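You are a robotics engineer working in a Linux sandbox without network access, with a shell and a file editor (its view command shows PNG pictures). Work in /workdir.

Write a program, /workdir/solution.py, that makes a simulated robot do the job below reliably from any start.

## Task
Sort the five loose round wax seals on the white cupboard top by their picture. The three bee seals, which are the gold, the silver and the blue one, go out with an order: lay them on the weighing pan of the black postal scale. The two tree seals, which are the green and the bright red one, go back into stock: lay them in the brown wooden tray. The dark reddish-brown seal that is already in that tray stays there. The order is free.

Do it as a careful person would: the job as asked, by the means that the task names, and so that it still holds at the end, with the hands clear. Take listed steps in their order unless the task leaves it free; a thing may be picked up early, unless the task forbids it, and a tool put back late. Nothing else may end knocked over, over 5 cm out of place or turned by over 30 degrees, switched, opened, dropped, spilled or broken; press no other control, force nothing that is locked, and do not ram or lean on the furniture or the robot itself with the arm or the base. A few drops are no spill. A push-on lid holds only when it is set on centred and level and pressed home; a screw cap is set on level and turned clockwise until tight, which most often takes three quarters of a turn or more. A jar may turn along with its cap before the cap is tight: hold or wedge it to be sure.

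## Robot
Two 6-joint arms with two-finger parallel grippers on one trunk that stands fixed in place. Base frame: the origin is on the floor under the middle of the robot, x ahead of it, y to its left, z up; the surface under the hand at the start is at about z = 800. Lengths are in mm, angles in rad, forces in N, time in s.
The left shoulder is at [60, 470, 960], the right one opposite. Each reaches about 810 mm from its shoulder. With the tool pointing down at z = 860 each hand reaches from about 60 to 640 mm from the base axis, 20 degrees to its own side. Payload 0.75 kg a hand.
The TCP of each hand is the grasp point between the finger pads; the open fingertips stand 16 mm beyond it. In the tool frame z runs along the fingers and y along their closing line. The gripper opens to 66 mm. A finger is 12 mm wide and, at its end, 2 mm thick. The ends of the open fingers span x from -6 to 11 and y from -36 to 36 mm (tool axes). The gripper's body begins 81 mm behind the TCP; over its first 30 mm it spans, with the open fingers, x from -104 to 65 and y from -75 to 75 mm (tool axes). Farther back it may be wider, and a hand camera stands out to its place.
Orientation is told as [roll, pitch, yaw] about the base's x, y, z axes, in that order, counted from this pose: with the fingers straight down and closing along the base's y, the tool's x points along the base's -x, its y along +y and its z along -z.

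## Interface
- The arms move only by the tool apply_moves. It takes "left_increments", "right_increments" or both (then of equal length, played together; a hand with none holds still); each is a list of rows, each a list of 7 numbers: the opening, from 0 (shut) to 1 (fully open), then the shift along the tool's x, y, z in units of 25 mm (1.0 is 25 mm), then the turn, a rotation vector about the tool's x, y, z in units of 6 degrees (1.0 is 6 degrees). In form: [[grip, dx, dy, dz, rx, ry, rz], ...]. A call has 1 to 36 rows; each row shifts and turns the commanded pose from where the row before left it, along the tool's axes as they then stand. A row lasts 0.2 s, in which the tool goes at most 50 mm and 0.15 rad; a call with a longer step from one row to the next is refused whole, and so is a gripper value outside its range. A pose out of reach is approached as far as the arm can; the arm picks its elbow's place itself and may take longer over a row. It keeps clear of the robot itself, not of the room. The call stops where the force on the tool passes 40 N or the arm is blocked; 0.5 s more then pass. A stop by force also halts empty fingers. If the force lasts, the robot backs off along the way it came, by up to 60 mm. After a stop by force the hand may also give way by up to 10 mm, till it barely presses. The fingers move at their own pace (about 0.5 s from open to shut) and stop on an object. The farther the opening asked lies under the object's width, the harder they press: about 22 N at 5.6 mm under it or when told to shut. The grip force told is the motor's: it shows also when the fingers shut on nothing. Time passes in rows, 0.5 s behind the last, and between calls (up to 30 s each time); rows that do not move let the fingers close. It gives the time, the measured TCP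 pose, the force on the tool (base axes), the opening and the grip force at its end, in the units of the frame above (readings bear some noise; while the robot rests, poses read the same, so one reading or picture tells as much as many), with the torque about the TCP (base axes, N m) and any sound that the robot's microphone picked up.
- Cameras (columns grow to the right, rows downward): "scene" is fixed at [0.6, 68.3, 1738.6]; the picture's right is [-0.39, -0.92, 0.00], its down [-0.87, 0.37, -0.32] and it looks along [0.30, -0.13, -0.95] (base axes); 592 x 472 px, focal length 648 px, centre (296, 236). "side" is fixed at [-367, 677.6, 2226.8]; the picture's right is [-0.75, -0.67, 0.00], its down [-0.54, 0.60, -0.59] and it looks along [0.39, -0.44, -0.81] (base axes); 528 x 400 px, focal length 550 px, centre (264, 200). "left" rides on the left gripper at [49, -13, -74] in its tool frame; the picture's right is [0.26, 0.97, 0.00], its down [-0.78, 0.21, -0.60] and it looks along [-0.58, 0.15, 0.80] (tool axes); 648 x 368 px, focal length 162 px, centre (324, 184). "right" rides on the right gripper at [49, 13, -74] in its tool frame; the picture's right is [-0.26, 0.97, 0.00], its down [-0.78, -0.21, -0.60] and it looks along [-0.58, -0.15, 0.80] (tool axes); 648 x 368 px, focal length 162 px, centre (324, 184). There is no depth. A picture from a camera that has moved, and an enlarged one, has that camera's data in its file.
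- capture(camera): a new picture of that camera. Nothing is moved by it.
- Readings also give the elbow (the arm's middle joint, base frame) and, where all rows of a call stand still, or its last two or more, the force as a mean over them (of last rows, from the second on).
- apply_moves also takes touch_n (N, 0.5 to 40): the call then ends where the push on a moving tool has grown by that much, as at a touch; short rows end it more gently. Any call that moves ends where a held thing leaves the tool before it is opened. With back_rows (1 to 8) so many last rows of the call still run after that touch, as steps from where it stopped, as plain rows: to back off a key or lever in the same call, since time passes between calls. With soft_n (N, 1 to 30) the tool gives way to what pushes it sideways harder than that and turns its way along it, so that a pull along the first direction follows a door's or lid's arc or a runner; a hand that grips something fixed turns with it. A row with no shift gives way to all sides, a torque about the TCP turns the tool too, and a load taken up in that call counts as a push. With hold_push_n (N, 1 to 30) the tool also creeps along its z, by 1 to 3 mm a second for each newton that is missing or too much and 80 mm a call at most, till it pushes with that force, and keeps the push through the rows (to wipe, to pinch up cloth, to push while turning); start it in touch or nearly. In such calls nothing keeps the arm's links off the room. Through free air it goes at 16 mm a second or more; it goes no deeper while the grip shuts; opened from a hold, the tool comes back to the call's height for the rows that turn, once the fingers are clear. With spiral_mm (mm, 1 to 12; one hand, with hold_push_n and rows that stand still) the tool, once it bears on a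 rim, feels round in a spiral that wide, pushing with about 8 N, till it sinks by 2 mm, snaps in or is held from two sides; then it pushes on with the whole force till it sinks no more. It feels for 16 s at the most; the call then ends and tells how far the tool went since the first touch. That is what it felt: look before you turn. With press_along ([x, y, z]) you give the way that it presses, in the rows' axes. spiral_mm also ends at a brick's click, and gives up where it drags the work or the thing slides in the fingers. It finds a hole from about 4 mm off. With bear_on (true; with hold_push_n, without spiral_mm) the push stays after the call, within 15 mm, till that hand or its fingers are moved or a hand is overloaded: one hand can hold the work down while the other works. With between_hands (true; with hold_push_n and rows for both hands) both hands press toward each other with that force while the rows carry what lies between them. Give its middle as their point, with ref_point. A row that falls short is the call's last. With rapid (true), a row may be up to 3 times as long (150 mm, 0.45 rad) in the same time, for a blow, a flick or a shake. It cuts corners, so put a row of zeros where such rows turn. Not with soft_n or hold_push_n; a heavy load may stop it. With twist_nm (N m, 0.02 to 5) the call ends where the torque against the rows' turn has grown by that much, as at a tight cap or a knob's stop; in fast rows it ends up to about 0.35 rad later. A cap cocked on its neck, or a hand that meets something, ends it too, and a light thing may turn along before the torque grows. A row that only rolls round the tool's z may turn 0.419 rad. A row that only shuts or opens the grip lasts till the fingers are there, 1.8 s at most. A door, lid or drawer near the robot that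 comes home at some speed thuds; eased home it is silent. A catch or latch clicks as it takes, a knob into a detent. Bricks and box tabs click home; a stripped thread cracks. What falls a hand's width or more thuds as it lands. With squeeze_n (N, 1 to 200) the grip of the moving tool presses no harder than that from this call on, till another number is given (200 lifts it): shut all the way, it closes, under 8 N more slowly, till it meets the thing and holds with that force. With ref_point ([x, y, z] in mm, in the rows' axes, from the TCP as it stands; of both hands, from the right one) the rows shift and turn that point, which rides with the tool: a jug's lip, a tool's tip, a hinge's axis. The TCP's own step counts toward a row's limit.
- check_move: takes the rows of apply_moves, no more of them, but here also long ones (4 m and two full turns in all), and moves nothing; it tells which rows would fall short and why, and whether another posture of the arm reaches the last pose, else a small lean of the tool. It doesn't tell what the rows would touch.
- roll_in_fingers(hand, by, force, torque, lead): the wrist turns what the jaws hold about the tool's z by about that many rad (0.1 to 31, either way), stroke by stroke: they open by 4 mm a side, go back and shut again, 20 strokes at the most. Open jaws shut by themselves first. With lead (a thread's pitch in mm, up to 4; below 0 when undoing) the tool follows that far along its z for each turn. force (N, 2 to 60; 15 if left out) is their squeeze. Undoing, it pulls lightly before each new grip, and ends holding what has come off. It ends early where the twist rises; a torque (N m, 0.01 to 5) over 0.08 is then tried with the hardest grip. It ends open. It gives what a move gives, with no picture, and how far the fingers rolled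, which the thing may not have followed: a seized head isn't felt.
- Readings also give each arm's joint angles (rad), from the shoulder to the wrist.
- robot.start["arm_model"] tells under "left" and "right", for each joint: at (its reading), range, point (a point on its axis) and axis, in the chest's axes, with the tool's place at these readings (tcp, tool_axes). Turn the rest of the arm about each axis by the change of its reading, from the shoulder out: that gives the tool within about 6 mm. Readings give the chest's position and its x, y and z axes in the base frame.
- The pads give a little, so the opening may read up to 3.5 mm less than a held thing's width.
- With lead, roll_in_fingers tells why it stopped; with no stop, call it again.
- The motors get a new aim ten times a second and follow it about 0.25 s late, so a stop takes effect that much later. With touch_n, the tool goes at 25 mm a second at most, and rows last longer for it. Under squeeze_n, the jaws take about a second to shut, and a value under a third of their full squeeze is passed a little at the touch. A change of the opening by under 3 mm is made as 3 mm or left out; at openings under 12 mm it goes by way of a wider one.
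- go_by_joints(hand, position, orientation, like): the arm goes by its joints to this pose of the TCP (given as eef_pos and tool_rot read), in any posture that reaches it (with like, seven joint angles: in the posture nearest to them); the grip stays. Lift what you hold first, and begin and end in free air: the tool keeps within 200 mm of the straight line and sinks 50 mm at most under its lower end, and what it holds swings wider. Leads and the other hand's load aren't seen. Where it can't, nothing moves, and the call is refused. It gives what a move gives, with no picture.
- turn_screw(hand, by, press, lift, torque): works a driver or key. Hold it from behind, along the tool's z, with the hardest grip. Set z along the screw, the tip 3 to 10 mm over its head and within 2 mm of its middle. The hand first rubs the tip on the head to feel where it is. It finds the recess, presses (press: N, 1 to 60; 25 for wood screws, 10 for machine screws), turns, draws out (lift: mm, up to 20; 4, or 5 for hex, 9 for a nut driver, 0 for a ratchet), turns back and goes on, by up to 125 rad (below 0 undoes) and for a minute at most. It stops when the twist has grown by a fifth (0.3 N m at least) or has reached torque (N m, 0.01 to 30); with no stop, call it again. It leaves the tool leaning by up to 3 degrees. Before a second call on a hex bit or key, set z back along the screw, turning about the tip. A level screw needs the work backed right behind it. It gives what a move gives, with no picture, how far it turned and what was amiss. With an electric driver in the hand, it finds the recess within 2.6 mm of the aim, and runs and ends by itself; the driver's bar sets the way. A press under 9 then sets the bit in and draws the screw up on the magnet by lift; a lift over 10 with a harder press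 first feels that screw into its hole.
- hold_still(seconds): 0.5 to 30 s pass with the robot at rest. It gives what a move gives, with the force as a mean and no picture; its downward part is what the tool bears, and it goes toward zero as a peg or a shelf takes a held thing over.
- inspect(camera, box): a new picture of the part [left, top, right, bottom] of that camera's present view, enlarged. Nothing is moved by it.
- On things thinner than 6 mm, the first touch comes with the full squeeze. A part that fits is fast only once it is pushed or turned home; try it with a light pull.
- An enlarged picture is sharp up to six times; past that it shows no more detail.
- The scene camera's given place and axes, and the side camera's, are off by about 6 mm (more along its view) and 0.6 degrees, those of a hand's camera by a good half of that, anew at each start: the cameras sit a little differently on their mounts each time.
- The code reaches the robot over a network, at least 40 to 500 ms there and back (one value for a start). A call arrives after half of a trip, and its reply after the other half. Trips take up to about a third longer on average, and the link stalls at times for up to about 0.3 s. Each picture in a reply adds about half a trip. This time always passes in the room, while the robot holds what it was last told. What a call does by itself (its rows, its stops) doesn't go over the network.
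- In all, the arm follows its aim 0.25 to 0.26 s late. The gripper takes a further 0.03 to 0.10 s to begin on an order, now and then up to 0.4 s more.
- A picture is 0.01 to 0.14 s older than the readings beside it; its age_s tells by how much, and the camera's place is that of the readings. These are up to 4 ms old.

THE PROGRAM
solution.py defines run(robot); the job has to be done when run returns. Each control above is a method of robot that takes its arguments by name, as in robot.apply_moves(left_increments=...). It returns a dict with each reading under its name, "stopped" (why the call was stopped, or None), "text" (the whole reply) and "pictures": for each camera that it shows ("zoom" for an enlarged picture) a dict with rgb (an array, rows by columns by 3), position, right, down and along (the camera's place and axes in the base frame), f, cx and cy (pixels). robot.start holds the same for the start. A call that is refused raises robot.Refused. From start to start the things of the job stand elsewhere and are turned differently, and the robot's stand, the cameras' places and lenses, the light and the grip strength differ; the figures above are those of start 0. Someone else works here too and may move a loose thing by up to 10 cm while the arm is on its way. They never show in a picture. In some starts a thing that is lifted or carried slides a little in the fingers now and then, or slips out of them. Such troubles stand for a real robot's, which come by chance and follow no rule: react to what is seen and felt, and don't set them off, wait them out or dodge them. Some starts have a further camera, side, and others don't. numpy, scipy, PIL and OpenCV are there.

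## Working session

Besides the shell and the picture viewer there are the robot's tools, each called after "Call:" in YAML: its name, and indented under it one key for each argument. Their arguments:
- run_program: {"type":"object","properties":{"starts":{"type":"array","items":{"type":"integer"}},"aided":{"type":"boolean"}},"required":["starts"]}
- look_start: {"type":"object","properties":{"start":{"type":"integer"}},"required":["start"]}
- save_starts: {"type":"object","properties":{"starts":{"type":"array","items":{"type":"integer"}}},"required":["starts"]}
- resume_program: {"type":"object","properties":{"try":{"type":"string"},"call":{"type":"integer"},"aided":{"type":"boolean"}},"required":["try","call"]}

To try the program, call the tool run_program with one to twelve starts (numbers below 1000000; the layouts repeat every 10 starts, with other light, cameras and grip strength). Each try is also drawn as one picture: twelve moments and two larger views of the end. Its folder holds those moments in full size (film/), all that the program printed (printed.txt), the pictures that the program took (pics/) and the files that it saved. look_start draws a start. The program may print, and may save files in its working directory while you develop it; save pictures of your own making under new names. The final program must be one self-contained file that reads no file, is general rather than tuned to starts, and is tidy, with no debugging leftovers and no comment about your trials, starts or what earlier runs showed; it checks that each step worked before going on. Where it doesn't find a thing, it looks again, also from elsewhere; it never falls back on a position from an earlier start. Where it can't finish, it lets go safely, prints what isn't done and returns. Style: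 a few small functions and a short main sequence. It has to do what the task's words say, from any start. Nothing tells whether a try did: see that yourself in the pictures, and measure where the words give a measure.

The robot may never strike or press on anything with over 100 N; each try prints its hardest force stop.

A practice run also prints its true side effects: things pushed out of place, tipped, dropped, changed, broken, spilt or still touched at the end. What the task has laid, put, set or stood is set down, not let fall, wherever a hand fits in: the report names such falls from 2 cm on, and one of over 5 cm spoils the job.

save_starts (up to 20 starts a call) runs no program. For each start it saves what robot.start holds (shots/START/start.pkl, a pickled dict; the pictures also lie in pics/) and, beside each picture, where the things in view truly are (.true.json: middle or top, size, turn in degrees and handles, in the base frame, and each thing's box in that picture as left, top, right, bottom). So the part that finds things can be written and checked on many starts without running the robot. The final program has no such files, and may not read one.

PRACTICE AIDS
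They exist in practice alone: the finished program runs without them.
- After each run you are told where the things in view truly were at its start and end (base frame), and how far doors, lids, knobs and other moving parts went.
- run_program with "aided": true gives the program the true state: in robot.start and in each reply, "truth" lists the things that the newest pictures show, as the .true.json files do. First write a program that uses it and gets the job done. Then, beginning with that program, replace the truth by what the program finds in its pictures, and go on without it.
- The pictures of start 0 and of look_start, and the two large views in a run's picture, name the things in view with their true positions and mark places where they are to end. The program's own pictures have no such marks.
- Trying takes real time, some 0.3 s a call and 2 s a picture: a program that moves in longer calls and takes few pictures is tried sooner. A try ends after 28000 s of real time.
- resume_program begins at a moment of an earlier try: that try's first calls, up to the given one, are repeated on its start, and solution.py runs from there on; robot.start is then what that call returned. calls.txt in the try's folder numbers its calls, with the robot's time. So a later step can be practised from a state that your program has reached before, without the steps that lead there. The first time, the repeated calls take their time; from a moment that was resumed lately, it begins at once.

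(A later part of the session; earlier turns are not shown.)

View /workdir/dev/a.png

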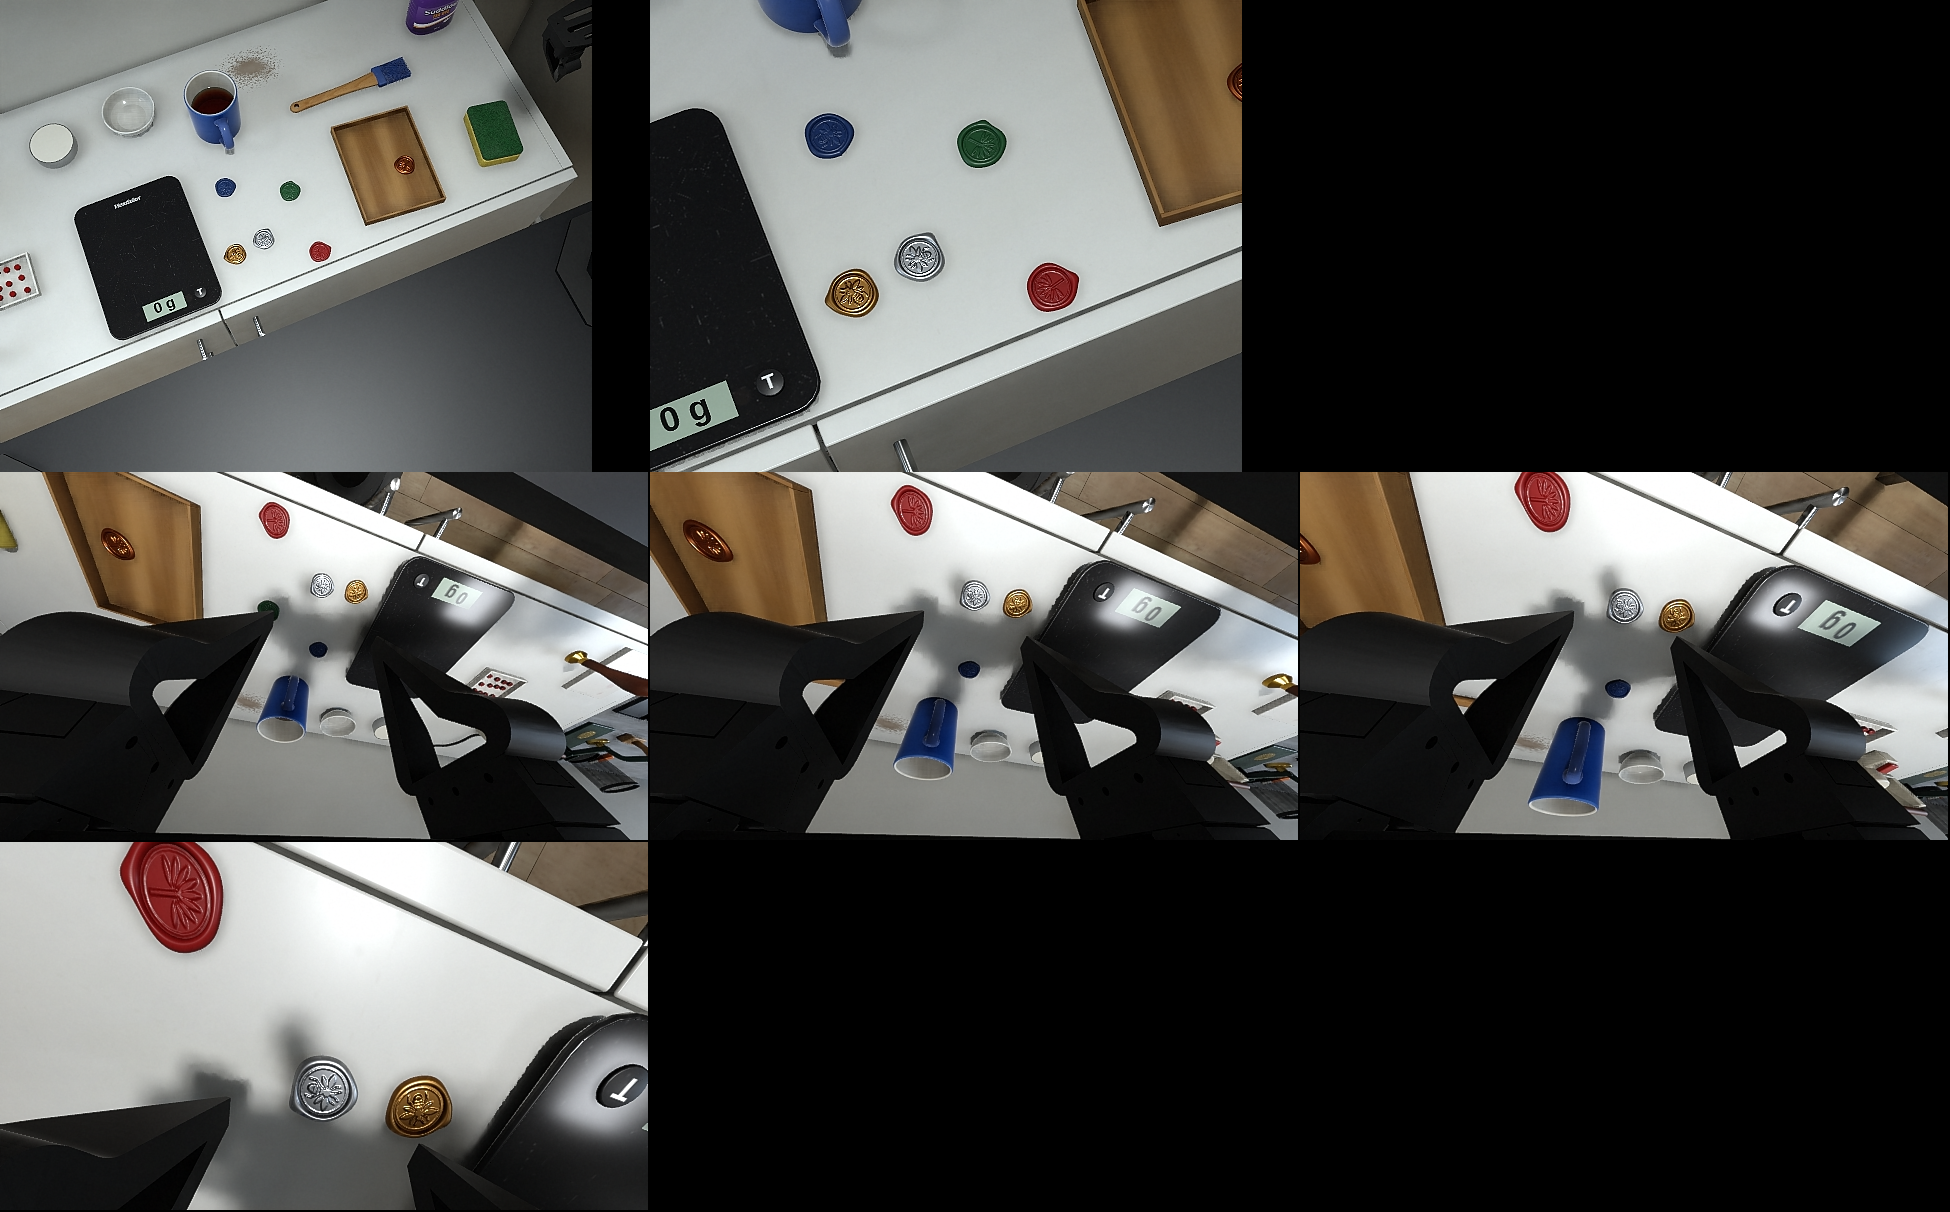

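```bash
cd /workdir; cat > dev/lib0.py <<'E'
import numpy as np, pickle, time
from scipy.spatial.transform import Rotation as Rot
np.set_printoptions(precision=2,suppress=True,linewidth=170)
DOWN=np.diag([-1.,1,-1])
LOG=[]
def yawed(deg): return Rot.from_euler('z',deg,degrees=True).as_matrix()@DOWN
def pose(r,h):
    return np.array(r[h+'_eef_pos']), Rot.from_euler('xyz',r[h+'_tool_rot']).as_matrix()@DOWN
def rows(p,R,p1,R1,grip,step=30,n=None):
    rv=Rot.from_matrix(R.T@R1).as_rotvec()
    n=n or max(1,int(np.ceil(max(np.linalg.norm(p1-p)/step,np.linalg.norm(rv)/0.12))))
    out=[]
    for i in range(n):
        Ri=R@Rot.from_rotvec(rv*i/n).as_matrix()
        out.append([grip,*(Ri.T@(p1-p)/n/25),*(rv/n/np.radians(6))])
    return [[float(v) for v in r] for r in out]
class A:
    def __init__(s,robot,h):
        s.robot=robot;s.h=h;s.r=robot.start;s.p,s.R=pose(s.r,h);s.g=1
    def go(s,p,R=None,g=None,tag='',step=30,n=None,pad=0,**k):
        p=np.array(p,float);R=s.R if R is None else R
        if g is not None: s.g=g
        s.r=r=s.robot.apply_moves(**{s.h+'_increments':rows(s.p,s.R,p,R,s.g,step,n)+[[s.g,0,0,0,0,0,0]]*pad},**k)
        s.p,s.R=p,R;h=s.h
        print(tag,h,'t',r['clock'],'cmd',p,'at',r[h+'_eef_pos'],r[h+'_tool_rot'],'F',r[h+'_ft_force'],'T',r[h+'_wrist_torque'],'w',r[h+'_grip_width'],r[h+'_grip_force'],r['stopped'])
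        return r
    def shot(s,tag):
        c=s.robot.capture(camera=s.h)
        LOG.append(dict(tag=tag,h=s.h,read={k:v for k,v in s.r.items() if k not in('text','pictures')},pic=c['pictures'][s.h],cmd=(s.p,s.R),truth=c.get('truth')))
        return c['pictures'][s.h]
def project(p,P):
    q=(np.asarray(P,float)-p['position'])@np.stack([p['right'],p['down'],p['along']],1)
    return q[...,:2]/q[...,2:]*p['f']+[p['cx'],p['cy']]
def zoom(robot,cam,pic,x0,x1,y0,y1):
    u=project(pic,[[x,y,805] for x in(x0,x1) for y in(y0,y1)]);H,W=pic['rgb'].shape[:2]
    b=np.clip(np.r_[u.min(0),u.max(0)],0,[W,H,W,H])
    return robot.inspect(camera=cam,box=[int(v) for v in b])['pictures']['zoom']
E
cat dev/lib0.py > solution.py; cat >> solution.py <<'E'
def run(robot):
    L,R=A(robot,'left'),A(robot,'right')
    L.go([280,460,1050],DOWN);R.go([280,-460,1050],DOWN)
    c=robot.capture(camera='scene');pic=c['pictures']['scene'];tr=c['truth']
    LOG.append(dict(tag='scene',pic=pic,truth=tr))
    for y in(-200,0,200):
        LOG.append(dict(tag='zoom',pic=zoom(robot,'scene',pic,260,500,y-120,y+120),truth=tr))
    if 'side' in robot.start['pictures']:
        LOG.append(dict(tag='side',pic=zoom(robot,'side',robot.start['pictures']['side'],260,500,-300,340),truth=tr))
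    for a,sg in((L,1),(R,-1)):
        a.go([330,0,1000],DOWN,pad=2);a.shot('high')
        for x,y,yaw in[(300,0,0),(300,0,45),(300,0,-45),(300,0,-90),(300,20,0),(380,60,-30)]:
            a.go([x,y*sg,920],yawed(yaw*sg),pad=1)
            a.go([x,y*sg,870],pad=2);a.shot('low')
        a.go([380,60*sg,900],pad=2);a.shot('up')
        a.go([350,30*sg,900],pad=2);a.shot('side1')
        a.go([380,60*sg,900],pad=2);a.shot('side2')
        a.go([380,60*sg,1000],DOWN)
        a.go([280,460*sg,1050],DOWN)
    pickle.dump(LOG,open('log.pkl','wb'))
E
```

```text
(no output)
```

Call:
run_program:
  starts: [3,7,8,12,15,4]
  aided: true

```text
start 3: the program ran to its end; ended at 85 s after 63 calls; force stops 0; side effects: none; picture: runs/003_start3/film.png
truly, at the start (base frame, mm): bee wax seal middle [301.0, 71.0, 802.0], turned 70.0 degrees; postal scale pan top [378.0, 220.0, 818.0], turned -90.0 degrees; bee wax seal middle [286.0, 19.0, 802.0], turned 108.0 degrees; bee wax seal middle [360.0, 35.0, 802.0], turned -66.0 degrees; tree wax seal middle [270.0, -154.0, 802.0], turned 8.0 degrees; wax seal tray top [393.0, -205.0, 803.0], turned -91.0 degrees; tree wax seal middle [328.0, -18.0, 802.0], turned 21.0 degrees; postal scale tare button middle [274.0, 165.0, 819.0], slid to -0.0 (shut 0.0, open 2.0); wax seal tray middle [393.0, -205.0, 809.0], turned -91.0 degrees; postal scale middle [360.0, 220.0, 809.0], turned -90.0 degrees; tree wax seal middle [421.0, -214.0, 805.0], turned 109.0 degrees; mug middle [515.0, 45.0, 847.0], turned 180.0 degrees; paste brush middle [510.0, -180.0, 806.0], turned -90.0 degrees; sponge middle [340.0, -350.0, 816.0]; wax pellet middle [379.0, 401.0, 805.0], turned -39.0 degrees; wax pellet middle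 [401.0, 404.0, 805.0], turned 29.0 degrees
truly, at the end (base frame, mm): bee wax seal middle [301.0, 71.0, 802.0], turned 70.0 degrees; postal scale pan top [378.0, 220.0, 818.0], turned -90.0 degrees; bee wax seal middle [286.0, 19.0, 802.0], turned 108.0 degrees; bee wax seal middle [360.0, 35.0, 802.0], turned -66.0 degrees; tree wax seal middle [270.0, -154.0, 802.0], turned 8.0 degrees; wax seal tray top [393.0, -205.0, 803.0], turned -91.0 degrees; tree wax seal middle [328.0, -18.0, 802.0], turned 21.0 degrees; bee seal die middle [300.0, 510.0, 844.0], turned -90.0 degrees; sponge middle [340.0, -350.0, 816.0]; wax pellet middle [381.0, 423.0, 805.0], turned -56.0 degrees; wax pellet middle [379.0, 401.0, 805.0], turned -39.0 degrees; wax pellet middle [397.0, 439.0, 805.0], turned -5.0 degrees; wax pellet middle [399.0, 424.0, 805.0], turned 12.0 degrees; wax pellet tray middle [400.0, 430.0, 806.0], turned -90.0 degrees; wax pellet middle [401.0, 404.0, 805.0], turned 29.0 degrees; wax pellet middle [422.0, 436.0, 805.0], turned 63.0 degrees
truly, parts that move: postal scale tare button slides from 0 (shut) to 2 (open) mm: -0 at the start, -0 to -0 on the way, -0 at the end; right supply cupboard door turns from 0 (shut) to 108 (open) degrees: 0 at the start, 0 to 0 on the way, 0 at the end
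.] at [333.0, -1.1, 1006.4] [0.007, -0.002, 0.0] F [-12.0, -21.1, -7.4] T [0.26, -0.03, 0.06] w 66.0 0.1 None
 right t 51.7 cmd [300.   0. 920.] at [303.6, -0.4, 904.7] [-0.03, 0.016, -0.001] F [13.0, 25.2, 1.4] T [-0.41, 0.27, 0.01] w 66.0 0.0 None
 right t 53.1 cmd [300.   0. 870.] at [302.4, 0.3, 874.2] [0.001, -0.002, -0.002] F [5.5, 8.9, 4.7] T [-0.38, 0.29, 0.01] w 66.0 0.0 None
 right t 55.6 cmd [300.   0. 920.] at [299.5, -1.4, 901.9] [-0.03, -0.012, -0.782] F [5.9, 11.7, -5.0] T [-0.06, -0.1, 0.03] w 66.0 0.2 None
 right t 57.0 cmd [300.   0. 870.] at [302.2, 3.0, 879.7] [0.018, 0.003, -0.783] F [1.9, 2.9, 5.8] T [-0.45, 0.16, 0.02] w 66.0 0.0 None
 right t 60.8 cmd [300.   0. 920.] at [298.8, -2.3, 901.0] [-0.014, 0.033, 0.782] F [2.5, 3.9, -9.2] T [0.37, -0.09, -0.05] w 66.0 0.0 None
 right t 62.3 cmd [300.   0. 870.] at [299.8, -1.6, 873.9] [-0.002, -0.005, 0.784] F [1.2, 3.0, 3.0] T [-0.32, 0.24, -0.04] w 66.0 0.1 None
 right t 64.7 cmd [300.   0. 920.] at [299.4, -3.0, 901.2] [0.014, 0.035, 1.569] F [-1.3, -1.7, -8.8] T [0.39, -0.28, -0.02] w 66.0 0.0 None
 right t 66.1 cmd [300.   0. 870.] at [301.8, 0.9, 877.5] [-0.009, -0.012, 1.569] F [2.3, 3.2, 6.2] T [-0.42, 0.28, -0.04] w 66.0 0.1 None
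 right t 70.0 cmd [300. -20. 920.] at [299.0, -18.2, 905.6] [-0.019, 0.007, 0.005] F [11.0, 20.9, -1.8] T [0.31, -0.22, 0.02] w 66.0 0.1 None
 right t 71.4 cmd [300. -20. 870.] at [301.7, -17.4, 879.5] [0.012, -0.01, 0.002] F [2.6, 3.5, 5.9] T [-0.41, 0.15, 0.04] w 66.0 0.1 None
 right t 73.4 cmd [380. -60. 920.] at [380.1, -60.0, 919.5] [0.0, 0.004, 0.523] F [-12.6, -14.1, -5.3] T [0.33, -0.3, -0.04] w 66.0 0.1 None
 right t 74.8 cmd [380. -60. 870.] at [382.4, -57.8, 879.1] [0.005, -0.012, 0.522] F [2.0, 2.9, 6.2] T [-0.42, 0.28, -0.03] w 66.0 0.0 None
 right t 76.2 cmd [380. -60. 900.] at [378.1, -62.6, 885.8] [-0.011, 0.028, 0.522] F [-3.3, -2.5, -8.4] T [0.37, -0.31, -0.02] w 66.0 0.0 None
 right t 77.9 cmd [350. -30. 900.] at [351.0, -31.6, 900.7] [0.0, 0.0, 0.524] F [-11.0, -17.2, -3.6] T [0.4, -0.25, 0.02] w 66.0 0.0 None
 right t 79.5 cmd [380. -60. 900.] at [377.8, -59.8, 890.8] [-0.009, 0.023, 0.521] F [14.5, 18.4, 0.2] T [-0.37, 0.29, -0.02] w 66.0 0.1 None
 right t 81.4 cmd [ 380.  -60. 1000.] at [378.2, -58.7, 985.8] [-0.024, 0.017, 0.007] F [-2.3, -3.5, -10.1] T [0.42, -0.19, 0.05] w 66.0 0.1 None
 right t 84.8 cmd [ 280. -460. 1050.] at [281.5, -458.5, 1048.5] [0.014, 0.005, 0.0] F [13.4, 1.1, 3.5] T [-0.05, -0.49, -0.03] w 66.0 0.0 None

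start 7: the program ran to its end; ended at 80 s after 63 calls; force stops 0; side effects: none; picture: runs/003_start7/film.png
truly, at the start (base frame, mm): bee wax seal middle [332.0, 82.0, 802.0], turned 20.0 degrees; postal scale pan top [428.0, 220.0, 818.0], turned -90.0 degrees; bee wax seal middle [371.0, 11.0, 802.0], turned -48.0 degrees; bee wax seal middle [448.0, 69.0, 802.0], turned 16.0 degrees; tree wax seal middle [314.0, -37.0, 802.0], turned 84.0 degrees; wax seal tray top [432.0, -187.0, 803.0], turned 72.0 degrees; tree wax seal middle [392.0, -50.0, 802.0], turned 169.0 degrees; tree wax seal middle [407.0, -170.0, 805.0], turned -88.0 degrees; wax seal tray middle [432.0, -187.0, 809.0], turned 72.0 degrees; postal scale tare button middle [324.0, 165.0, 819.0], slid to -0.0 (shut 0.0, open 2.0); postal scale middle [410.0, 220.0, 809.0], turned -90.0 degrees; sponge middle [390.0, -350.0, 816.0]; paste brush middle [560.0, -180.0, 806.0], turned -90.0 degrees; mug middle [565.0, 45.0, 847.0], turned 180.0 degrees; spray bottle trigger middle [630.0, -319.0, 980.0], turned to -0.0 degrees (shut 0.0, open 20.0); wax pellet middle [451.0, 404.0, 805.0], turned 29.0 degrees
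truly, at the end (base frame, mm): bee wax seal middle [332.0, 82.0, 802.0], turned 20.0 degrees; postal scale pan top [428.0, 220.0, 818.0], turned -90.0 degrees; bee wax seal middle [371.0, 11.0, 802.0], turned -48.0 degrees; bee wax seal middle [448.0, 69.0, 802.0], turned 16.0 degrees; tree wax seal middle [314.0, -37.0, 802.0], turned 84.0 degrees; wax seal tray top [432.0, -187.0, 803.0], turned 72.0 degrees; tree wax seal middle [392.0, -50.0, 802.0], turned 169.0 degrees; bee seal die middle [350.0, 510.0, 844.0], turned -90.0 degrees; sponge middle [390.0, -350.0, 816.0]; wax pellet tray middle [450.0, 430.0, 806.0], turned -90.0 degrees; stone tile middle [360.0, 620.0, 804.0], turned -90.0 degrees; wax warmer switch middle [489.0, 560.0, 822.0], turned to 8.0 degrees (shut 8.0, open -8.0); postal scale middle [410.0, 220.0, 809.0], turned -90.0 degrees; melting spoon middle [550.0, 618.0, 852.0], turned -90.0 degrees; wax warmer middle [537.0, 603.0, 826.0], turned -90.0 degrees; postal scale tare button middle [324.0, 165.0, 819.0], slid to -0.0 (shut 0.0, open 2.0)
truly, parts that move: postal scale tare button slides from 0 (shut) to 2 (open) mm: -0 at the start, -0 to -0 on the way, -0 at the end; spray bottle trigger turns from 0 (shut) to 20 (open) degrees: -0 at the start, -0 to -0 on the way, -0 at the end; wax warmer switch turns from 8 (shut) to -8 (open) degrees: 8 at the start, 8 to 8 on the way, 8 at the end; right supply cupboard door turns from 0 (shut) to 108 (open) degrees: 0 at the start, 0 to 0 on the way, 0 at the end
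. 1000.] at [332.7, -0.3, 1006.9] [0.007, -0.002, 0.0] F [-14.4, -25.7, -10.2] T [0.45, -0.13, 0.07] w 66.0 0.1 None
 right t 48.8 cmd [300.   0. 920.] at [300.8, 0.2, 904.5] [-0.029, 0.016, 0.0] F [13.2, 24.4, 0.1] T [-0.37, 0.32, 0.04] w 66.0 0.0 None
 right t 50.2 cmd [300.   0. 870.] at [300.0, -0.6, 871.9] [-0.002, 0.002, 0.002] F [3.8, 9.1, 2.2] T [-0.37, 0.34, -0.03] w 66.0 0.1 None
 right t 52.4 cmd [300.   0. 920.] at [300.1, -2.5, 899.6] [-0.031, -0.012, -0.784] F [1.0, 1.4, -8.1] T [0.37, -0.3, 0.01] w 66.0 0.0 None
 right t 53.8 cmd [300.   0. 870.] at [301.3, 1.0, 876.8] [0.012, 0.002, -0.784] F [-0.7, -0.3, 4.2] T [-0.43, 0.15, 0.04] w 66.0 0.0 None
 right t 57.5 cmd [300.   0. 920.] at [299.5, -3.8, 902.7] [-0.014, 0.031, 0.778] F [5.2, 11.8, -4.9] T [-0.09, 0.0, -0.03] w 66.0 0.0 None
 right t 58.9 cmd [300.   0. 870.] at [300.5, -0.6, 877.7] [0.002, -0.012, 0.78] F [2.2, 2.4, 6.2] T [-0.38, 0.21, 0.0] w 66.0 0.0 None
 right t 61.1 cmd [300.   0. 920.] at [299.5, -2.3, 903.1] [0.009, 0.026, 1.569] F [1.1, 1.6, -7.2] T [0.16, -0.1, 0.0] w 66.0 0.1 None
 right t 62.6 cmd [300.   0. 870.] at [301.5, 2.9, 876.4] [-0.01, -0.01, 1.571] F [1.4, 2.7, 5.7] T [-0.43, 0.19, 0.02] w 66.0 0.0 None
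 right t 66.3 cmd [300. -20. 920.] at [299.3, -20.2, 905.3] [-0.024, 0.008, 0.011] F [7.2, 12.9, -4.9] T [0.33, -0.31, 0.08] w 66.0 0.1 None
 right t 67.7 cmd [300. -20. 870.] at [299.7, -20.6, 878.4] [0.007, -0.007, 0.007] F [0.3, 2.6, 6.2] T [-0.46, 0.13, 0.08] w 66.0 0.0 None
 right t 69.6 cmd [380. -60. 920.] at [377.2, -59.4, 918.9] [-0.003, 0.003, 0.522] F [-10.4, -11.7, -4.2] T [0.42, -0.18, -0.06] w 66.0 0.1 None
 right t 71.0 cmd [380. -60. 870.] at [378.3, -58.9, 880.0] [0.004, -0.01, 0.522] F [1.4, 2.6, 6.1] T [-0.31, 0.37, -0.08] w 66.0 0.0 None
 right t 72.2 cmd [380. -60. 900.] at [377.8, -59.8, 893.9] [-0.007, 0.012, 0.522] F [-4.4, -6.4, -4.9] T [0.45, -0.22, -0.03] w 66.0 0.1 None
 right t 73.7 cmd [350. -30. 900.] at [352.1, -31.0, 902.8] [0.0, -0.007, 0.524] F [-10.9, -17.8, -2.4] T [0.43, -0.16, 0.01] w 66.0 0.2 None
 right t 75.2 cmd [380. -60. 900.] at [380.0, -58.4, 893.0] [-0.009, 0.015, 0.522] F [10.1, 13.6, 0.9] T [-0.32, 0.32, -0.05] w 66.0 0.0 None
 right t 77.1 cmd [ 380.  -60. 1000.] at [380.6, -59.0, 984.2] [-0.026, 0.019, 0.003] F [-1.0, -0.9, -8.1] T [0.33, -0.28, 0.05] w 66.0 0.0 None
 right t 80.4 cmd [ 280. -460. 1050.] at [282.4, -459.7, 1047.3] [0.012, 0.003, 0.0] F [11.6, 1.9, 3.2] T [-0.05, -0.44, -0.03] w 66.0 0.0 None

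start 8: the program ran to its end; ended at 93 s after 63 calls; force stops 0; side effects: none; picture: runs/003_start8/film.png
truly, at the start (base frame, mm): bee wax seal middle [315.0, 128.0, 802.0], turned 98.0 degrees; postal scale pan top [378.0, 270.0, 818.0], turned -90.0 degrees; bee wax seal middle [315.0, 63.0, 802.0], turned 8.0 degrees; bee wax seal middle [366.0, 93.0, 802.0], turned 156.0 degrees; tree wax seal middle [271.0, -22.0, 802.0], turned -86.0 degrees; wax seal tray top [363.0, -173.0, 803.0], turned 6.0 degrees; tree wax seal middle [342.0, -5.0, 802.0], turned -165.0 degrees; postal scale tare button middle [274.0, 215.0, 819.0], slid to -0.0 (shut 0.0, open 2.0); postal scale middle [360.0, 270.0, 809.0], turned -90.0 degrees; tree wax seal middle [368.0, -144.0, 805.0], turned -154.0 degrees; wax seal tray middle [363.0, -173.0, 809.0], turned 6.0 degrees; mug middle [515.0, 95.0, 847.0], turned 180.0 degrees; paste brush middle [510.0, -130.0, 806.0], turned -90.0 degrees; sponge middle [340.0, -300.0, 816.0]; spray bottle trigger middle [580.0, -269.0, 980.0], turned to -0.0 degrees (shut 0.0, open 20.0); wax pellet middle [379.0, 451.0, 805.0], turned -39.0 degrees
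truly, at the end (base frame, mm): bee wax seal middle [315.0, 128.0, 802.0], turned 98.0 degrees; postal scale pan top [378.0, 270.0, 818.0], turned -90.0 degrees; bee wax seal middle [315.0, 63.0, 802.0], turned 8.0 degrees; bee wax seal middle [366.0, 93.0, 802.0], turned 156.0 degrees; tree wax seal middle [271.0, -22.0, 802.0], turned -86.0 degrees; wax seal tray top [363.0, -173.0, 803.0], turned 6.0 degrees; tree wax seal middle [342.0, -5.0, 802.0], turned -165.0 degrees; bee seal die middle [300.0, 560.0, 844.0], turned -90.0 degrees; wax pellet tray middle [400.0, 480.0, 806.0], turned -90.0 degrees; sponge middle [340.0, -300.0, 816.0]; postal scale middle [360.0, 270.0, 809.0], turned -90.0 degrees; stone tile middle [310.0, 670.0, 804.0], turned -90.0 degrees; postal scale tare button middle [274.0, 215.0, 819.0], slid to -0.0 (shut 0.0, open 2.0); spray bottle trigger middle [580.0, -269.0, 980.0], turned to -0.0 degrees (shut 0.0, open 20.0); spray bottle middle [580.0, -300.0, 912.0], turned -90.0 degrees; wax seal tray middle [363.0, -173.0, 809.0], turned 6.0 degrees
truly, parts that move: postal scale tare button slides from 0 (shut) to 2 (open) mm: -0 at the start, -0 to -0 on the way, -0 at the end; spray bottle trigger turns from 0 (shut) to 20 (open) degrees: -0 at the start, -0 to -0 on the way, -0 at the end; right supply cupboard door turns from 0 (shut) to 108 (open) degrees: 0 at the start, 0 to 0 on the way, 0 at the end
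 0. 1000.] at [333.4, 0.1, 1003.4] [0.007, 0.0, 0.0] F [-17.0, -30.6, -12.3] T [0.38, -0.12, 0.08] w 66.0 0.1 None
 right t 56.6 cmd [300.   0. 920.] at [302.3, 0.5, 904.7] [-0.022, 0.014, -0.001] F [13.7, 25.2, 1.0] T [-0.27, 0.23, 0.04] w 66.0 0.1 None
 right t 58.2 cmd [300.   0. 870.] at [301.6, 0.6, 873.2] [0.009, -0.002, -0.002] F [4.8, 9.5, 4.6] T [-0.34, 0.25, 0.0] w 66.0 0.0 None
 right t 60.9 cmd [300.   0. 920.] at [299.5, -2.4, 902.3] [-0.028, -0.01, -0.783] F [1.0, 1.1, -7.3] T [0.31, -0.03, -0.01] w 66.0 0.1 None
 right t 62.4 cmd [300.   0. 870.] at [301.8, 1.8, 878.9] [0.018, 0.003, -0.784] F [2.5, 4.1, 6.2] T [-0.3, 0.24, -0.03] w 66.0 0.0 None
 right t 66.5 cmd [300.   0. 920.] at [298.6, -3.5, 903.2] [-0.01, 0.028, 0.782] F [-3.0, -5.6, -8.9] T [0.33, -0.21, -0.05] w 66.0 0.1 None
 right t 68.0 cmd [300.   0. 870.] at [301.3, 1.7, 879.8] [0.004, -0.012, 0.782] F [1.6, 3.2, 5.5] T [-0.31, 0.09, -0.03] w 66.0 0.0 None
 right t 70.8 cmd [300.   0. 920.] at [299.6, -3.0, 903.0] [0.012, 0.03, 1.564] F [3.2, 4.6, -5.9] T [-0.08, -0.07, 0.01] w 66.0 0.2 None
 right t 72.3 cmd [300.   0. 870.] at [301.7, 1.8, 878.6] [-0.011, -0.017, 1.566] F [3.0, 5.5, 6.4] T [-0.37, 0.09, -0.02] w 66.0 0.1 None
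 right t 76.3 cmd [300. -20. 920.] at [300.5, -20.1, 908.4] [-0.014, 0.007, 0.002] F [8.7, 18.5, -2.3] T [0.08, -0.13, 0.07] w 66.0 0.1 None
 right t 77.8 cmd [300. -20. 870.] at [301.3, -18.7, 878.8] [0.017, -0.01, 0.0] F [2.3, 4.7, 7.0] T [-0.37, 0.09, 0.03] w 66.0 0.1 None
 right t 80.2 cmd [380. -60. 920.] at [378.9, -61.2, 921.0] [0.004, -0.002, 0.522] F [-13.8, -17.1, -4.5] T [0.34, -0.18, -0.05] w 66.0 0.1 None
 right t 81.7 cmd [380. -60. 870.] at [382.0, -57.1, 879.3] [0.01, -0.016, 0.522] F [3.4, 6.0, 6.5] T [-0.38, 0.16, -0.03] w 66.0 0.0 None
 right t 83.5 cmd [380. -60. 900.] at [377.7, -62.2, 886.1] [-0.005, 0.024, 0.522] F [-4.3, -7.4, -7.7] T [0.26, -0.3, 0.08] w 66.0 0.1 None
 right t 85.3 cmd [350. -30. 900.] at [349.8, -33.1, 899.3] [0.002, 0.003, 0.524] F [-9.2, -15.8, -4.9] T [0.37, -0.23, 0.04] w 66.0 0.1 None
 right t 87.2 cmd [380. -60. 900.] at [379.5, -60.0, 891.6] [-0.004, 0.016, 0.522] F [13.9, 18.8, 1.2] T [-0.33, 0.2, -0.02] w 66.0 0.1 None
 right t 89.3 cmd [ 380.  -60. 1000.] at [379.4, -62.1, 981.9] [-0.023, 0.024, 0.007] F [-3.6, -2.9, -9.4] T [0.25, -0.18, 0.01] w 66.0 0.2 None
 right t 92.8 cmd [ 280. -460. 1050.] at [280.4, -458.9, 1048.2] [0.018, 0.002, 0.0] F [11.2, 0.7, 4.8] T [-0.04, -0.39, -0.03] w 66.0 0.1 None

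start 12: the program ran to its end; ended at 94 s after 63 calls; force stops 0; side effects: none; picture: runs/003_start12/film.png
truly, at the start (base frame, mm): bee wax seal middle [329.0, 99.0, 802.0], turned 27.0 degrees; postal scale pan top [378.0, 220.0, 818.0], turned -90.0 degrees; bee wax seal middle [270.0, 50.0, 802.0], turned 92.0 degrees; bee wax seal middle [364.0, 17.0, 802.0], turned -164.0 degrees; tree wax seal middle [312.0, -52.0, 802.0], turned -176.0 degrees; wax seal tray top [394.0, -177.0, 803.0], turned 105.0 degrees; tree wax seal middle [389.0, -27.0, 802.0], turned -15.0 degrees; postal scale middle [360.0, 220.0, 809.0], turned -90.0 degrees; postal scale tare button middle [274.0, 165.0, 819.0], slid to -0.0 (shut 0.0, open 2.0); wax pellet middle [401.0, 404.0, 805.0], turned 29.0 degrees; wax pellet middle [381.0, 423.0, 805.0], turned -56.0 degrees; wax pellet middle [399.0, 424.0, 805.0], turned 12.0 degrees; wax pellet tray middle [400.0, 430.0, 806.0], turned -90.0 degrees; wax pellet middle [397.0, 439.0, 805.0], turned -5.0 degrees; wax pellet middle [383.0, 442.0, 805.0], turned -73.0 degrees; wax pellet middle [422.0, 436.0, 805.0], turned 63.0 degrees
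truly, at the end (base frame, mm): bee wax seal middle [329.0, 99.0, 802.0], turned 27.0 degrees; postal scale pan top [378.0, 220.0, 818.0], turned -90.0 degrees; bee wax seal middle [270.0, 50.0, 802.0], turned 92.0 degrees; bee wax seal middle [364.0, 17.0, 802.0], turned -164.0 degrees; tree wax seal middle [312.0, -52.0, 802.0], turned -176.0 degrees; wax seal tray top [394.0, -177.0, 803.0], turned 105.0 degrees; tree wax seal middle [389.0, -27.0, 802.0], turned -15.0 degrees; bee seal die middle [300.0, 510.0, 844.0], turned -90.0 degrees; sponge middle [340.0, -350.0, 816.0]; wax pellet tray middle [400.0, 430.0, 806.0], turned -90.0 degrees; stone tile middle [310.0, 620.0, 804.0], turned -90.0 degrees; wax warmer switch middle [439.0, 560.0, 822.0], turned to 8.0 degrees (shut 8.0, open -8.0); melting spoon middle [500.0, 618.0, 852.0], turned -90.0 degrees; spray bottle trigger middle [580.0, -319.0, 980.0], turned to -0.0 degrees (shut 0.0, open 20.0); wax warmer middle [487.0, 603.0, 826.0], turned -90.0 degrees; postal scale middle [360.0, 220.0, 809.0], turned -90.0 degrees
truly, parts that move: postal scale tare button slides from 0 (shut) to 2 (open) mm: -0 at the start, -0 to -0 on the way, -0 at the end; spray bottle trigger turns from 0 (shut) to 20 (open) degrees: -0 at the start, -0 to -0 on the way, -0 at the end; right supply cupboard door turns from 0 (shut) to 108 (open) degrees: 0 at the start, 0 to 0 on the way, 0 at the end; wax warmer switch turns from 8 (shut) to -8 (open) degrees: 8 at the start, 8 to 8 on the way, 8 at the end
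.    0. 1000.] at [331.0, -2.8, 1004.3] [0.007, -0.004, 0.0] F [-14.2, -26.5, -11.1] T [0.4, -0.1, 0.04] w 65.9 0.0 None
 right t 56.7 cmd [300.   0. 920.] at [303.1, -1.8, 906.5] [-0.023, 0.012, 0.0] F [12.5, 22.7, 1.9] T [-0.33, 0.27, 0.03] w 65.9 0.0 None
 right t 58.4 cmd [300.   0. 870.] at [301.3, 0.7, 877.4] [0.011, -0.007, 0.0] F [3.1, 4.8, 5.1] T [-0.35, 0.27, -0.01] w 65.9 0.1 None
 right t 61.1 cmd [300.   0. 920.] at [299.7, -3.0, 903.6] [-0.031, -0.012, -0.782] F [-0.9, -1.9, -8.0] T [0.38, -0.17, 0.02] w 65.9 0.1 None
 right t 62.6 cmd [300.   0. 870.] at [300.9, 0.7, 877.4] [0.012, 0.0, -0.784] F [1.7, 4.0, 5.6] T [-0.34, 0.25, 0.06] w 65.9 0.1 None
 right t 67.0 cmd [300.   0. 920.] at [298.9, -3.0, 903.2] [-0.012, 0.03, 0.777] F [-0.8, -3.0, -8.6] T [0.41, -0.1, -0.06] w 65.9 0.2 None
 right t 68.5 cmd [300.   0. 870.] at [300.0, -0.7, 877.1] [0.0, -0.01, 0.782] F [2.5, 3.4, 6.0] T [-0.35, 0.24, 0.0] w 65.9 0.1 None
 right t 71.2 cmd [300.   0. 920.] at [298.8, -3.0, 903.3] [0.013, 0.028, 1.566] F [-1.5, -1.1, -8.1] T [0.39, -0.15, -0.06] w 65.9 0.1 None
 right t 72.8 cmd [300.   0. 870.] at [301.7, 2.3, 879.2] [-0.007, -0.01, 1.565] F [2.2, 3.5, 5.4] T [-0.31, 0.26, -0.05] w 65.9 0.0 None
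 right t 76.9 cmd [300. -20. 920.] at [299.0, -19.9, 906.9] [-0.021, 0.01, 0.005] F [8.8, 16.9, -1.9] T [0.01, -0.02, 0.02] w 65.9 0.0 None
 right t 78.5 cmd [300. -20. 870.] at [300.4, -18.3, 878.6] [0.01, -0.007, 0.003] F [1.6, 3.7, 5.8] T [-0.38, 0.18, 0.06] w 65.9 0.0 None
 right t 80.8 cmd [380. -60. 920.] at [378.9, -61.1, 917.5] [0.002, 0.0, 0.523] F [-11.5, -13.7, -4.9] T [0.26, -0.34, 0.03] w 65.9 0.0 None
 right t 82.3 cmd [380. -60. 870.] at [381.1, -58.8, 877.7] [0.007, -0.012, 0.524] F [1.2, 2.6, 5.2] T [-0.37, 0.12, 0.0] w 65.9 0.0 None
 right t 84.1 cmd [380. -60. 900.] at [378.2, -62.7, 887.4] [-0.007, 0.023, 0.523] F [-3.9, -4.0, -7.5] T [0.25, -0.34, -0.03] w 65.9 0.1 None
 right t 86.1 cmd [350. -30. 900.] at [349.9, -33.0, 898.3] [0.002, 0.005, 0.524] F [-7.4, -11.5, -4.0] T [0.23, -0.08, 0.02] w 65.9 0.2 None
 right t 88.0 cmd [380. -60. 900.] at [378.4, -61.2, 890.1] [-0.005, 0.019, 0.524] F [13.2, 18.0, -0.6] T [-0.36, 0.22, -0.03] w 65.9 0.1 None
 right t 90.1 cmd [ 380.  -60. 1000.] at [379.0, -60.3, 984.1] [-0.021, 0.019, 0.011] F [-1.9, -1.1, -8.2] T [0.25, -0.27, 0.03] w 65.9 0.1 None
 right t 93.7 cmd [ 280. -460. 1050.] at [284.8, -460.8, 1049.1] [0.016, 0.0, 0.002] F [10.7, 0.3, 3.9] T [-0.11, -0.42, -0.06] w 65.9 0.1 None

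start 15: the program ran to its end; ended at 93 s after 63 calls; force stops 0; side effects: none; picture: runs/003_start15/film.png
truly, at the start (base frame, mm): bee wax seal middle [346.0, 47.0, 802.0], turned -43.0 degrees; postal scale pan top [428.0, 220.0, 818.0], turned -90.0 degrees; bee wax seal middle [376.0, -4.0, 802.0], turned -31.0 degrees; bee wax seal middle [414.0, 44.0, 802.0], turned 8.0 degrees; tree wax seal middle [318.0, -72.0, 802.0], turned -145.0 degrees; wax seal tray top [408.0, -225.0, 803.0], turned 0.0 degrees; tree wax seal middle [436.0, -54.0, 802.0], turned -83.0 degrees; postal scale tare button middle [324.0, 165.0, 819.0], slid to -0.0 (shut 0.0, open 2.0); postal scale middle [410.0, 220.0, 809.0], turned -90.0 degrees; tree wax seal middle [416.0, -196.0, 805.0], turned -160.0 degrees; wax seal tray middle [408.0, -225.0, 809.0], turned 0.0 degrees; sponge middle [390.0, -350.0, 816.0]; paste brush middle [560.0, -180.0, 806.0], turned -90.0 degrees; wax pellet middle [451.0, 404.0, 805.0], turned 29.0 degrees; wax pellet middle [469.0, 406.0, 805.0], turned 97.0 degrees; mug middle [565.0, 45.0, 847.0], turned 180.0 degrees
truly, at the end (base frame, mm): bee wax seal middle [346.0, 47.0, 802.0], turned -43.0 degrees; postal scale pan top [428.0, 220.0, 818.0], turned -90.0 degrees; bee wax seal middle [376.0, -4.0, 802.0], turned -31.0 degrees; bee wax seal middle [414.0, 44.0, 802.0], turned 8.0 degrees; tree wax seal middle [318.0, -72.0, 802.0], turned -145.0 degrees; wax seal tray top [408.0, -225.0, 803.0], turned 0.0 degrees; tree wax seal middle [436.0, -54.0, 802.0], turned -83.0 degrees; sponge middle [390.0, -350.0, 816.0]; wax pellet tray middle [450.0, 430.0, 806.0], turned -90.0 degrees; postal scale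 middle [410.0, 220.0, 809.0], turned -90.0 degrees; wax seal tray middle [408.0, -225.0, 809.0], turned 0.0 degrees; melting spoon middle [550.0, 619.0, 852.0], turned -90.0 degrees; wax warmer middle [537.0, 603.0, 826.0], turned -90.0 degrees; postal scale tare button middle [324.0, 165.0, 819.0], slid to -0.0 (shut 0.0, open 2.0); spray bottle trigger middle [630.0, -319.0, 980.0], turned to -0.0 degrees (shut 0.0, open 20.0); tree wax seal middle [416.0, -196.0, 805.0], turned -160.0 degrees
truly, parts that move: postal scale tare button slides from 0 (shut) to 2 (open) mm: -0 at the start, -0 to -0 on the way, -0 at the end; wax warmer switch turns from 8 (shut) to -8 (open) degrees: 8 at the start, 8 to 8 on the way, 8 at the end; spray bottle trigger turns from 0 (shut) to 20 (open) degrees: -0 at the start, -0 to -0 on the way, -0 at the end; right supply cupboard door turns from 0 (shut) to 108 (open) degrees: 0 at the start, 0 to 0 on the way, 0 at the end
000.] at [329.5, -0.7, 1004.7] [0.005, -0.005, 0.0] F [-15.0, -26.7, -10.3] T [0.31, -0.09, 0.05] w 65.9 0.1 None
 right t 56.2 cmd [300.   0. 920.] at [300.8, -1.8, 904.0] [-0.028, 0.011, 0.0] F [12.6, 23.9, 0.3] T [-0.28, 0.23, 0.03] w 65.9 0.0 None
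 right t 57.8 cmd [300.   0. 870.] at [300.6, 0.1, 875.7] [0.009, -0.007, 0.0] F [2.7, 4.1, 4.8] T [-0.26, 0.28, -0.04] w 65.9 0.1 None
 right t 60.7 cmd [300.   0. 920.] at [298.9, -3.6, 900.7] [-0.035, -0.018, -0.785] F [0.3, 0.9, -8.6] T [0.37, -0.11, -0.01] w 65.9 0.0 None
 right t 62.2 cmd [300.   0. 870.] at [300.5, 0.6, 877.1] [0.012, -0.002, -0.786] F [1.7, 3.3, 4.7] T [-0.31, 0.29, 0.01] w 65.9 0.1 None
 right t 66.3 cmd [300.   0. 920.] at [298.9, -3.4, 900.2] [-0.016, 0.033, 0.778] F [0.3, 0.0, -9.0] T [0.34, -0.08, -0.01] w 65.9 0.0 None
 right t 67.9 cmd [300.   0. 870.] at [301.1, 1.7, 878.0] [0.0, -0.016, 0.787] F [2.2, 3.2, 5.6] T [-0.33, 0.13, -0.05] w 65.9 0.1 None
 right t 70.5 cmd [300.   0. 920.] at [298.8, -3.5, 899.4] [0.012, 0.035, 1.569] F [0.9, 1.7, -7.9] T [0.4, -0.05, -0.05] w 65.9 0.0 None
 right t 72.1 cmd [300.   0. 870.] at [300.3, 0.7, 876.7] [-0.01, -0.009, 1.573] F [2.1, 2.6, 6.3] T [-0.31, 0.16, 0.02] w 65.9 0.1 None
 right t 76.2 cmd [300. -20. 920.] at [298.5, -21.1, 905.9] [-0.026, 0.01, 0.003] F [11.3, 20.6, -1.4] T [-0.18, 0.12, 0.02] w 65.9 0.0 None
 right t 77.8 cmd [300. -20. 870.] at [299.9, -17.9, 877.9] [0.012, -0.01, 0.005] F [0.9, 3.1, 5.8] T [-0.28, 0.19, 0.02] w 65.9 0.0 None
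 right t 80.1 cmd [380. -60. 920.] at [378.2, -61.9, 914.5] [-0.005, 0.009, 0.524] F [-7.3, -9.2, -4.1] T [0.23, -0.31, -0.02] w 65.9 0.0 None
 right t 81.7 cmd [380. -60. 870.] at [380.2, -59.0, 877.6] [0.005, -0.014, 0.525] F [2.0, 2.3, 5.7] T [-0.35, 0.17, 0.01] w 65.9 0.0 None
 right t 83.3 cmd [380. -60. 900.] at [377.9, -62.1, 889.1] [-0.009, 0.018, 0.523] F [-4.8, -5.7, -6.2] T [0.24, -0.27, 0.04] w 65.9 0.0 None
 right t 85.2 cmd [350. -30. 900.] at [348.5, -31.6, 902.9] [0.002, -0.005, 0.525] F [-10.7, -17.9, -2.3] T [0.33, -0.14, -0.01] w 65.9 0.1 None
 right t 87.3 cmd [380. -60. 900.] at [377.9, -60.1, 891.6] [-0.007, 0.014, 0.524] F [10.9, 15.2, 0.7] T [-0.33, 0.12, -0.02] w 65.9 0.0 None
 right t 89.4 cmd [ 380.  -60. 1000.] at [378.7, -60.2, 985.6] [-0.023, 0.017, 0.005] F [-2.6, -2.3, -7.2] T [0.24, -0.18, 0.01] w 65.9 0.1 None
 right t 92.9 cmd [ 280. -460. 1050.] at [282.4, -460.5, 1048.2] [0.011, 0.005, 0.004] F [11.6, 0.7, 3.8] T [-0.07, -0.33, -0.03] w 65.9 0.1 None

start 4: the program ran to its end; ended at 93 s after 63 calls; force stops 0; side effects: none; picture: runs/003_start4/film.png
truly, at the start (base frame, mm): bee wax seal middle [266.0, 100.0, 802.0], turned 58.0 degrees; postal scale pan top [378.0, 220.0, 818.0], turned -90.0 degrees; bee wax seal middle [311.0, 31.0, 802.0], turned 70.0 degrees; bee wax seal middle [350.0, 48.0, 802.0], turned -2.0 degrees; tree wax seal middle [286.0, -11.0, 802.0], turned 70.0 degrees; wax seal tray top [389.0, -170.0, 803.0], turned -176.0 degrees; tree wax seal middle [373.0, -57.0, 802.0], turned -9.0 degrees; wax seal tray middle [389.0, -170.0, 809.0], turned -176.0 degrees; tree wax seal middle [383.0, -199.0, 805.0], turned 24.0 degrees; postal scale tare button middle [274.0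, 165.0, 819.0], slid to -0.0 (shut 0.0, open 2.0); postal scale middle [360.0, 220.0, 809.0], turned -90.0 degrees; paste brush middle [510.0, -180.0, 806.0], turned -90.0 degrees; mug middle [515.0, 45.0, 847.0], turned 180.0 degrees; sponge middle [340.0, -350.0, 816.0]; spray bottle trigger middle [580.0, -319.0, 980.0], turned to -0.0 degrees (shut 0.0, open 20.0); wax pellet middle [379.0, 401.0, 805.0], turned -39.0 degrees
truly, at the end (base frame, mm): bee wax seal middle [266.0, 100.0, 802.0], turned 58.0 degrees; postal scale pan top [378.0, 220.0, 818.0], turned -90.0 degrees; bee wax seal middle [311.0, 31.0, 802.0], turned 70.0 degrees; bee wax seal middle [350.0, 48.0, 802.0], turned -2.0 degrees; tree wax seal middle [286.0, -11.0, 802.0], turned 70.0 degrees; wax seal tray top [389.0, -170.0, 803.0], turned -176.0 degrees; tree wax seal middle [373.0, -57.0, 802.0], turned -9.0 degrees; sponge middle [340.0, -350.0, 816.0]; wax pellet middle [383.0, 442.0, 805.0], turned -73.0 degrees; wax pellet middle [381.0, 423.0, 805.0], turned -56.0 degrees; wax pellet middle [379.0, 401.0, 805.0], turned -39.0 degrees; wax pellet middle [397.0, 439.0, 805.0], turned -5.0 degrees; wax pellet middle [399.0, 424.0, 805.0], turned 12.0 degrees; wax pellet tray middle [400.0, 430.0, 806.0], turned -90.0 degrees; wax pellet middle [401.0, 404.0, 805.0], turned 29.0 degrees; wax pellet middle [422.0, 436.0, 805.0], turned 63.0 degrees
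truly, parts that move: postal scale tare button slides from 0 (shut) to 2 (open) mm: -0 at the start, -0 to -0 on the way, -0 at the end; spray bottle trigger turns from 0 (shut) to 20 (open) degrees: -0 at the start, -0 to -0 on the way, -0 at the end; right supply cupboard door turns from 0 (shut) to 108 (open) degrees: 0 at the start, 0 to 0 on the way, 0 at the end
0. 1000.] at [331.0, -4.1, 1003.4] [0.0, -0.005, 0.001] F [-16.1, -28.0, -10.6] T [0.42, -0.16, 0.04] w 65.9 0.0 None
 right t 56.8 cmd [300.   0. 920.] at [300.7, -2.0, 905.5] [-0.03, 0.009, 0.0] F [14.0, 25.2, 0.6] T [-0.33, 0.23, 0.0] w 65.9 0.0 None
 right t 58.3 cmd [300.   0. 870.] at [302.1, 1.1, 879.3] [0.007, -0.01, 0.002] F [2.4, 4.6, 6.0] T [-0.34, 0.26, -0.01] w 65.9 0.0 None
 right t 61.0 cmd [300.   0. 920.] at [299.5, -4.6, 901.9] [-0.033, -0.017, -0.784] F [0.4, -2.9, -9.1] T [0.38, -0.2, 0.05] w 65.9 0.0 None
 right t 62.5 cmd [300.   0. 870.] at [301.9, 0.7, 879.1] [0.012, -0.002, -0.784] F [3.0, 4.6, 5.6] T [-0.38, 0.2, 0.02] w 65.9 0.1 None
 right t 66.7 cmd [300.   0. 920.] at [298.9, -4.7, 901.2] [-0.016, 0.035, 0.781] F [-1.3, -2.4, -9.6] T [0.38, -0.15, -0.05] w 65.9 0.0 None
 right t 68.2 cmd [300.   0. 870.] at [300.9, -0.3, 877.3] [0.0, -0.01, 0.782] F [2.5, 5.0, 5.8] T [-0.32, 0.26, -0.05] w 65.9 0.1 None
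 right t 70.9 cmd [300.   0. 920.] at [300.5, -3.4, 904.0] [0.007, 0.032, 1.563] F [5.8, 11.5, -3.6] T [-0.22, 0.14, -0.03] w 65.9 0.0 None
 right t 72.5 cmd [300.   0. 870.] at [302.3, 1.2, 878.8] [-0.014, -0.013, 1.566] F [2.7, 4.9, 5.9] T [-0.34, 0.24, -0.06] w 65.9 0.0 None
 right t 76.6 cmd [300. -20. 920.] at [299.1, -21.7, 905.7] [-0.028, 0.007, 0.001] F [3.8, 7.7, -5.6] T [0.38, -0.12, 0.01] w 65.9 0.1 None
 right t 78.1 cmd [300. -20. 870.] at [300.8, -18.3, 878.7] [0.008, -0.014, 0.002] F [0.7, 5.0, 6.1] T [-0.42, 0.1, -0.03] w 65.9 0.2 None
 right t 80.4 cmd [380. -60. 920.] at [377.9, -60.6, 919.5] [-0.003, 0.0, 0.52] F [-12.7, -14.0, -5.3] T [0.38, -0.21, -0.03] w 65.9 0.2 None
 right t 82.0 cmd [380. -60. 870.] at [379.7, -58.0, 877.3] [0.002, -0.014, 0.52] F [-0.8, -1.0, 5.0] T [-0.15, 0.2, -0.05] w 65.9 0.0 None
 right t 83.6 cmd [380. -60. 900.] at [377.6, -61.7, 887.8] [-0.012, 0.023, 0.521] F [-5.3, -5.4, -6.7] T [0.4, -0.21, -0.06] w 65.9 0.0 None
 right t 85.5 cmd [350. -30. 900.] at [349.5, -33.2, 899.0] [-0.007, 0.002, 0.52] F [-9.1, -15.6, -4.4] T [0.4, -0.17, 0.02] w 65.9 0.2 None
 right t 87.6 cmd [380. -60. 900.] at [379.7, -62.0, 890.1] [-0.011, 0.019, 0.524] F [12.7, 17.5, -0.4] T [-0.35, 0.17, -0.01] w 65.9 0.1 None
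 right t 89.7 cmd [ 380.  -60. 1000.] at [380.1, -61.8, 984.0] [-0.023, 0.019, 0.009] F [-3.6, -3.2, -8.7] T [0.28, -0.22, 0.03] w 65.9 0.0 None
 right t 93.3 cmd [ 280. -460. 1050.] at [283.4, -460.5, 1048.5] [0.01, 0.0, 0.004] F [12.2, 1.6, 3.6] T [-0.05, -0.4, -0.02] w 65.9 0.1 None
```

```bash
cd /workdir; cat > dev/vis.py <<'E'
import numpy as np, cv2
from PIL import Image
def sheet(ims,cols,path,scale=1.0):
    ims=[np.clip(i,0,255).astype(np.uint8) for i in ims]
    ims=[np.dstack([i]*3) if i.ndim==2 else i for i in ims]
    if scale!=1: ims=[cv2.resize(i,None,fx=scale,fy=scale,interpolation=cv2.INTER_AREA) for i in ims]
    h=max(i.shape[0] for i in ims)+2;w=max(i.shape[1] for i in ims)+2
    W=np.zeros((h*((len(ims)+cols-1)//cols),w*cols,3),np.uint8)
    for k,i in enumerate(ims): W[k//cols*h:k//cols*h+i.shape[0],k%cols*w:k%cols*w+i.shape[1]]=i
    Image.fromarray(W).save(path)
E
cat > dev/t1.py <<'E'
import pickle,sys,numpy as np,cv2
sys.path.insert(0,'dev')
from vis import *; from lib0 import project
def top(p,z=803):
    X,Y=np.meshgrid(np.arange(620,220,-1.),np.arange(400,-340,-1.),indexing='ij')
    u=project(p,np.dstack([X,Y,np.full_like(X,z)])).astype(np.float32)-0.5
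    return cv2.remap(p['rgb'],u[...,0],u[...,1],cv2.INTER_LINEAR)
ims=[]
for s in [3,7,8,12,15,4]:
    L=pickle.load(open(f'runs/003_start{s}/log.pkl','rb'))
    m=top(L[0]['pic'])
    for e in L[1:4]:
        t=top(e['pic']);k=cv2.erode((t.max(2)>0).astype(np.uint8),np.ones((5,5)))>0;m[k]=t[k]
    ims+=[m,top(L[4]['pic']),top(L[5]['pic'])]
sheet(ims,3,'dev/a.png',0.75)
E
python3 dev/t1.py
```

```text
(no output)
```

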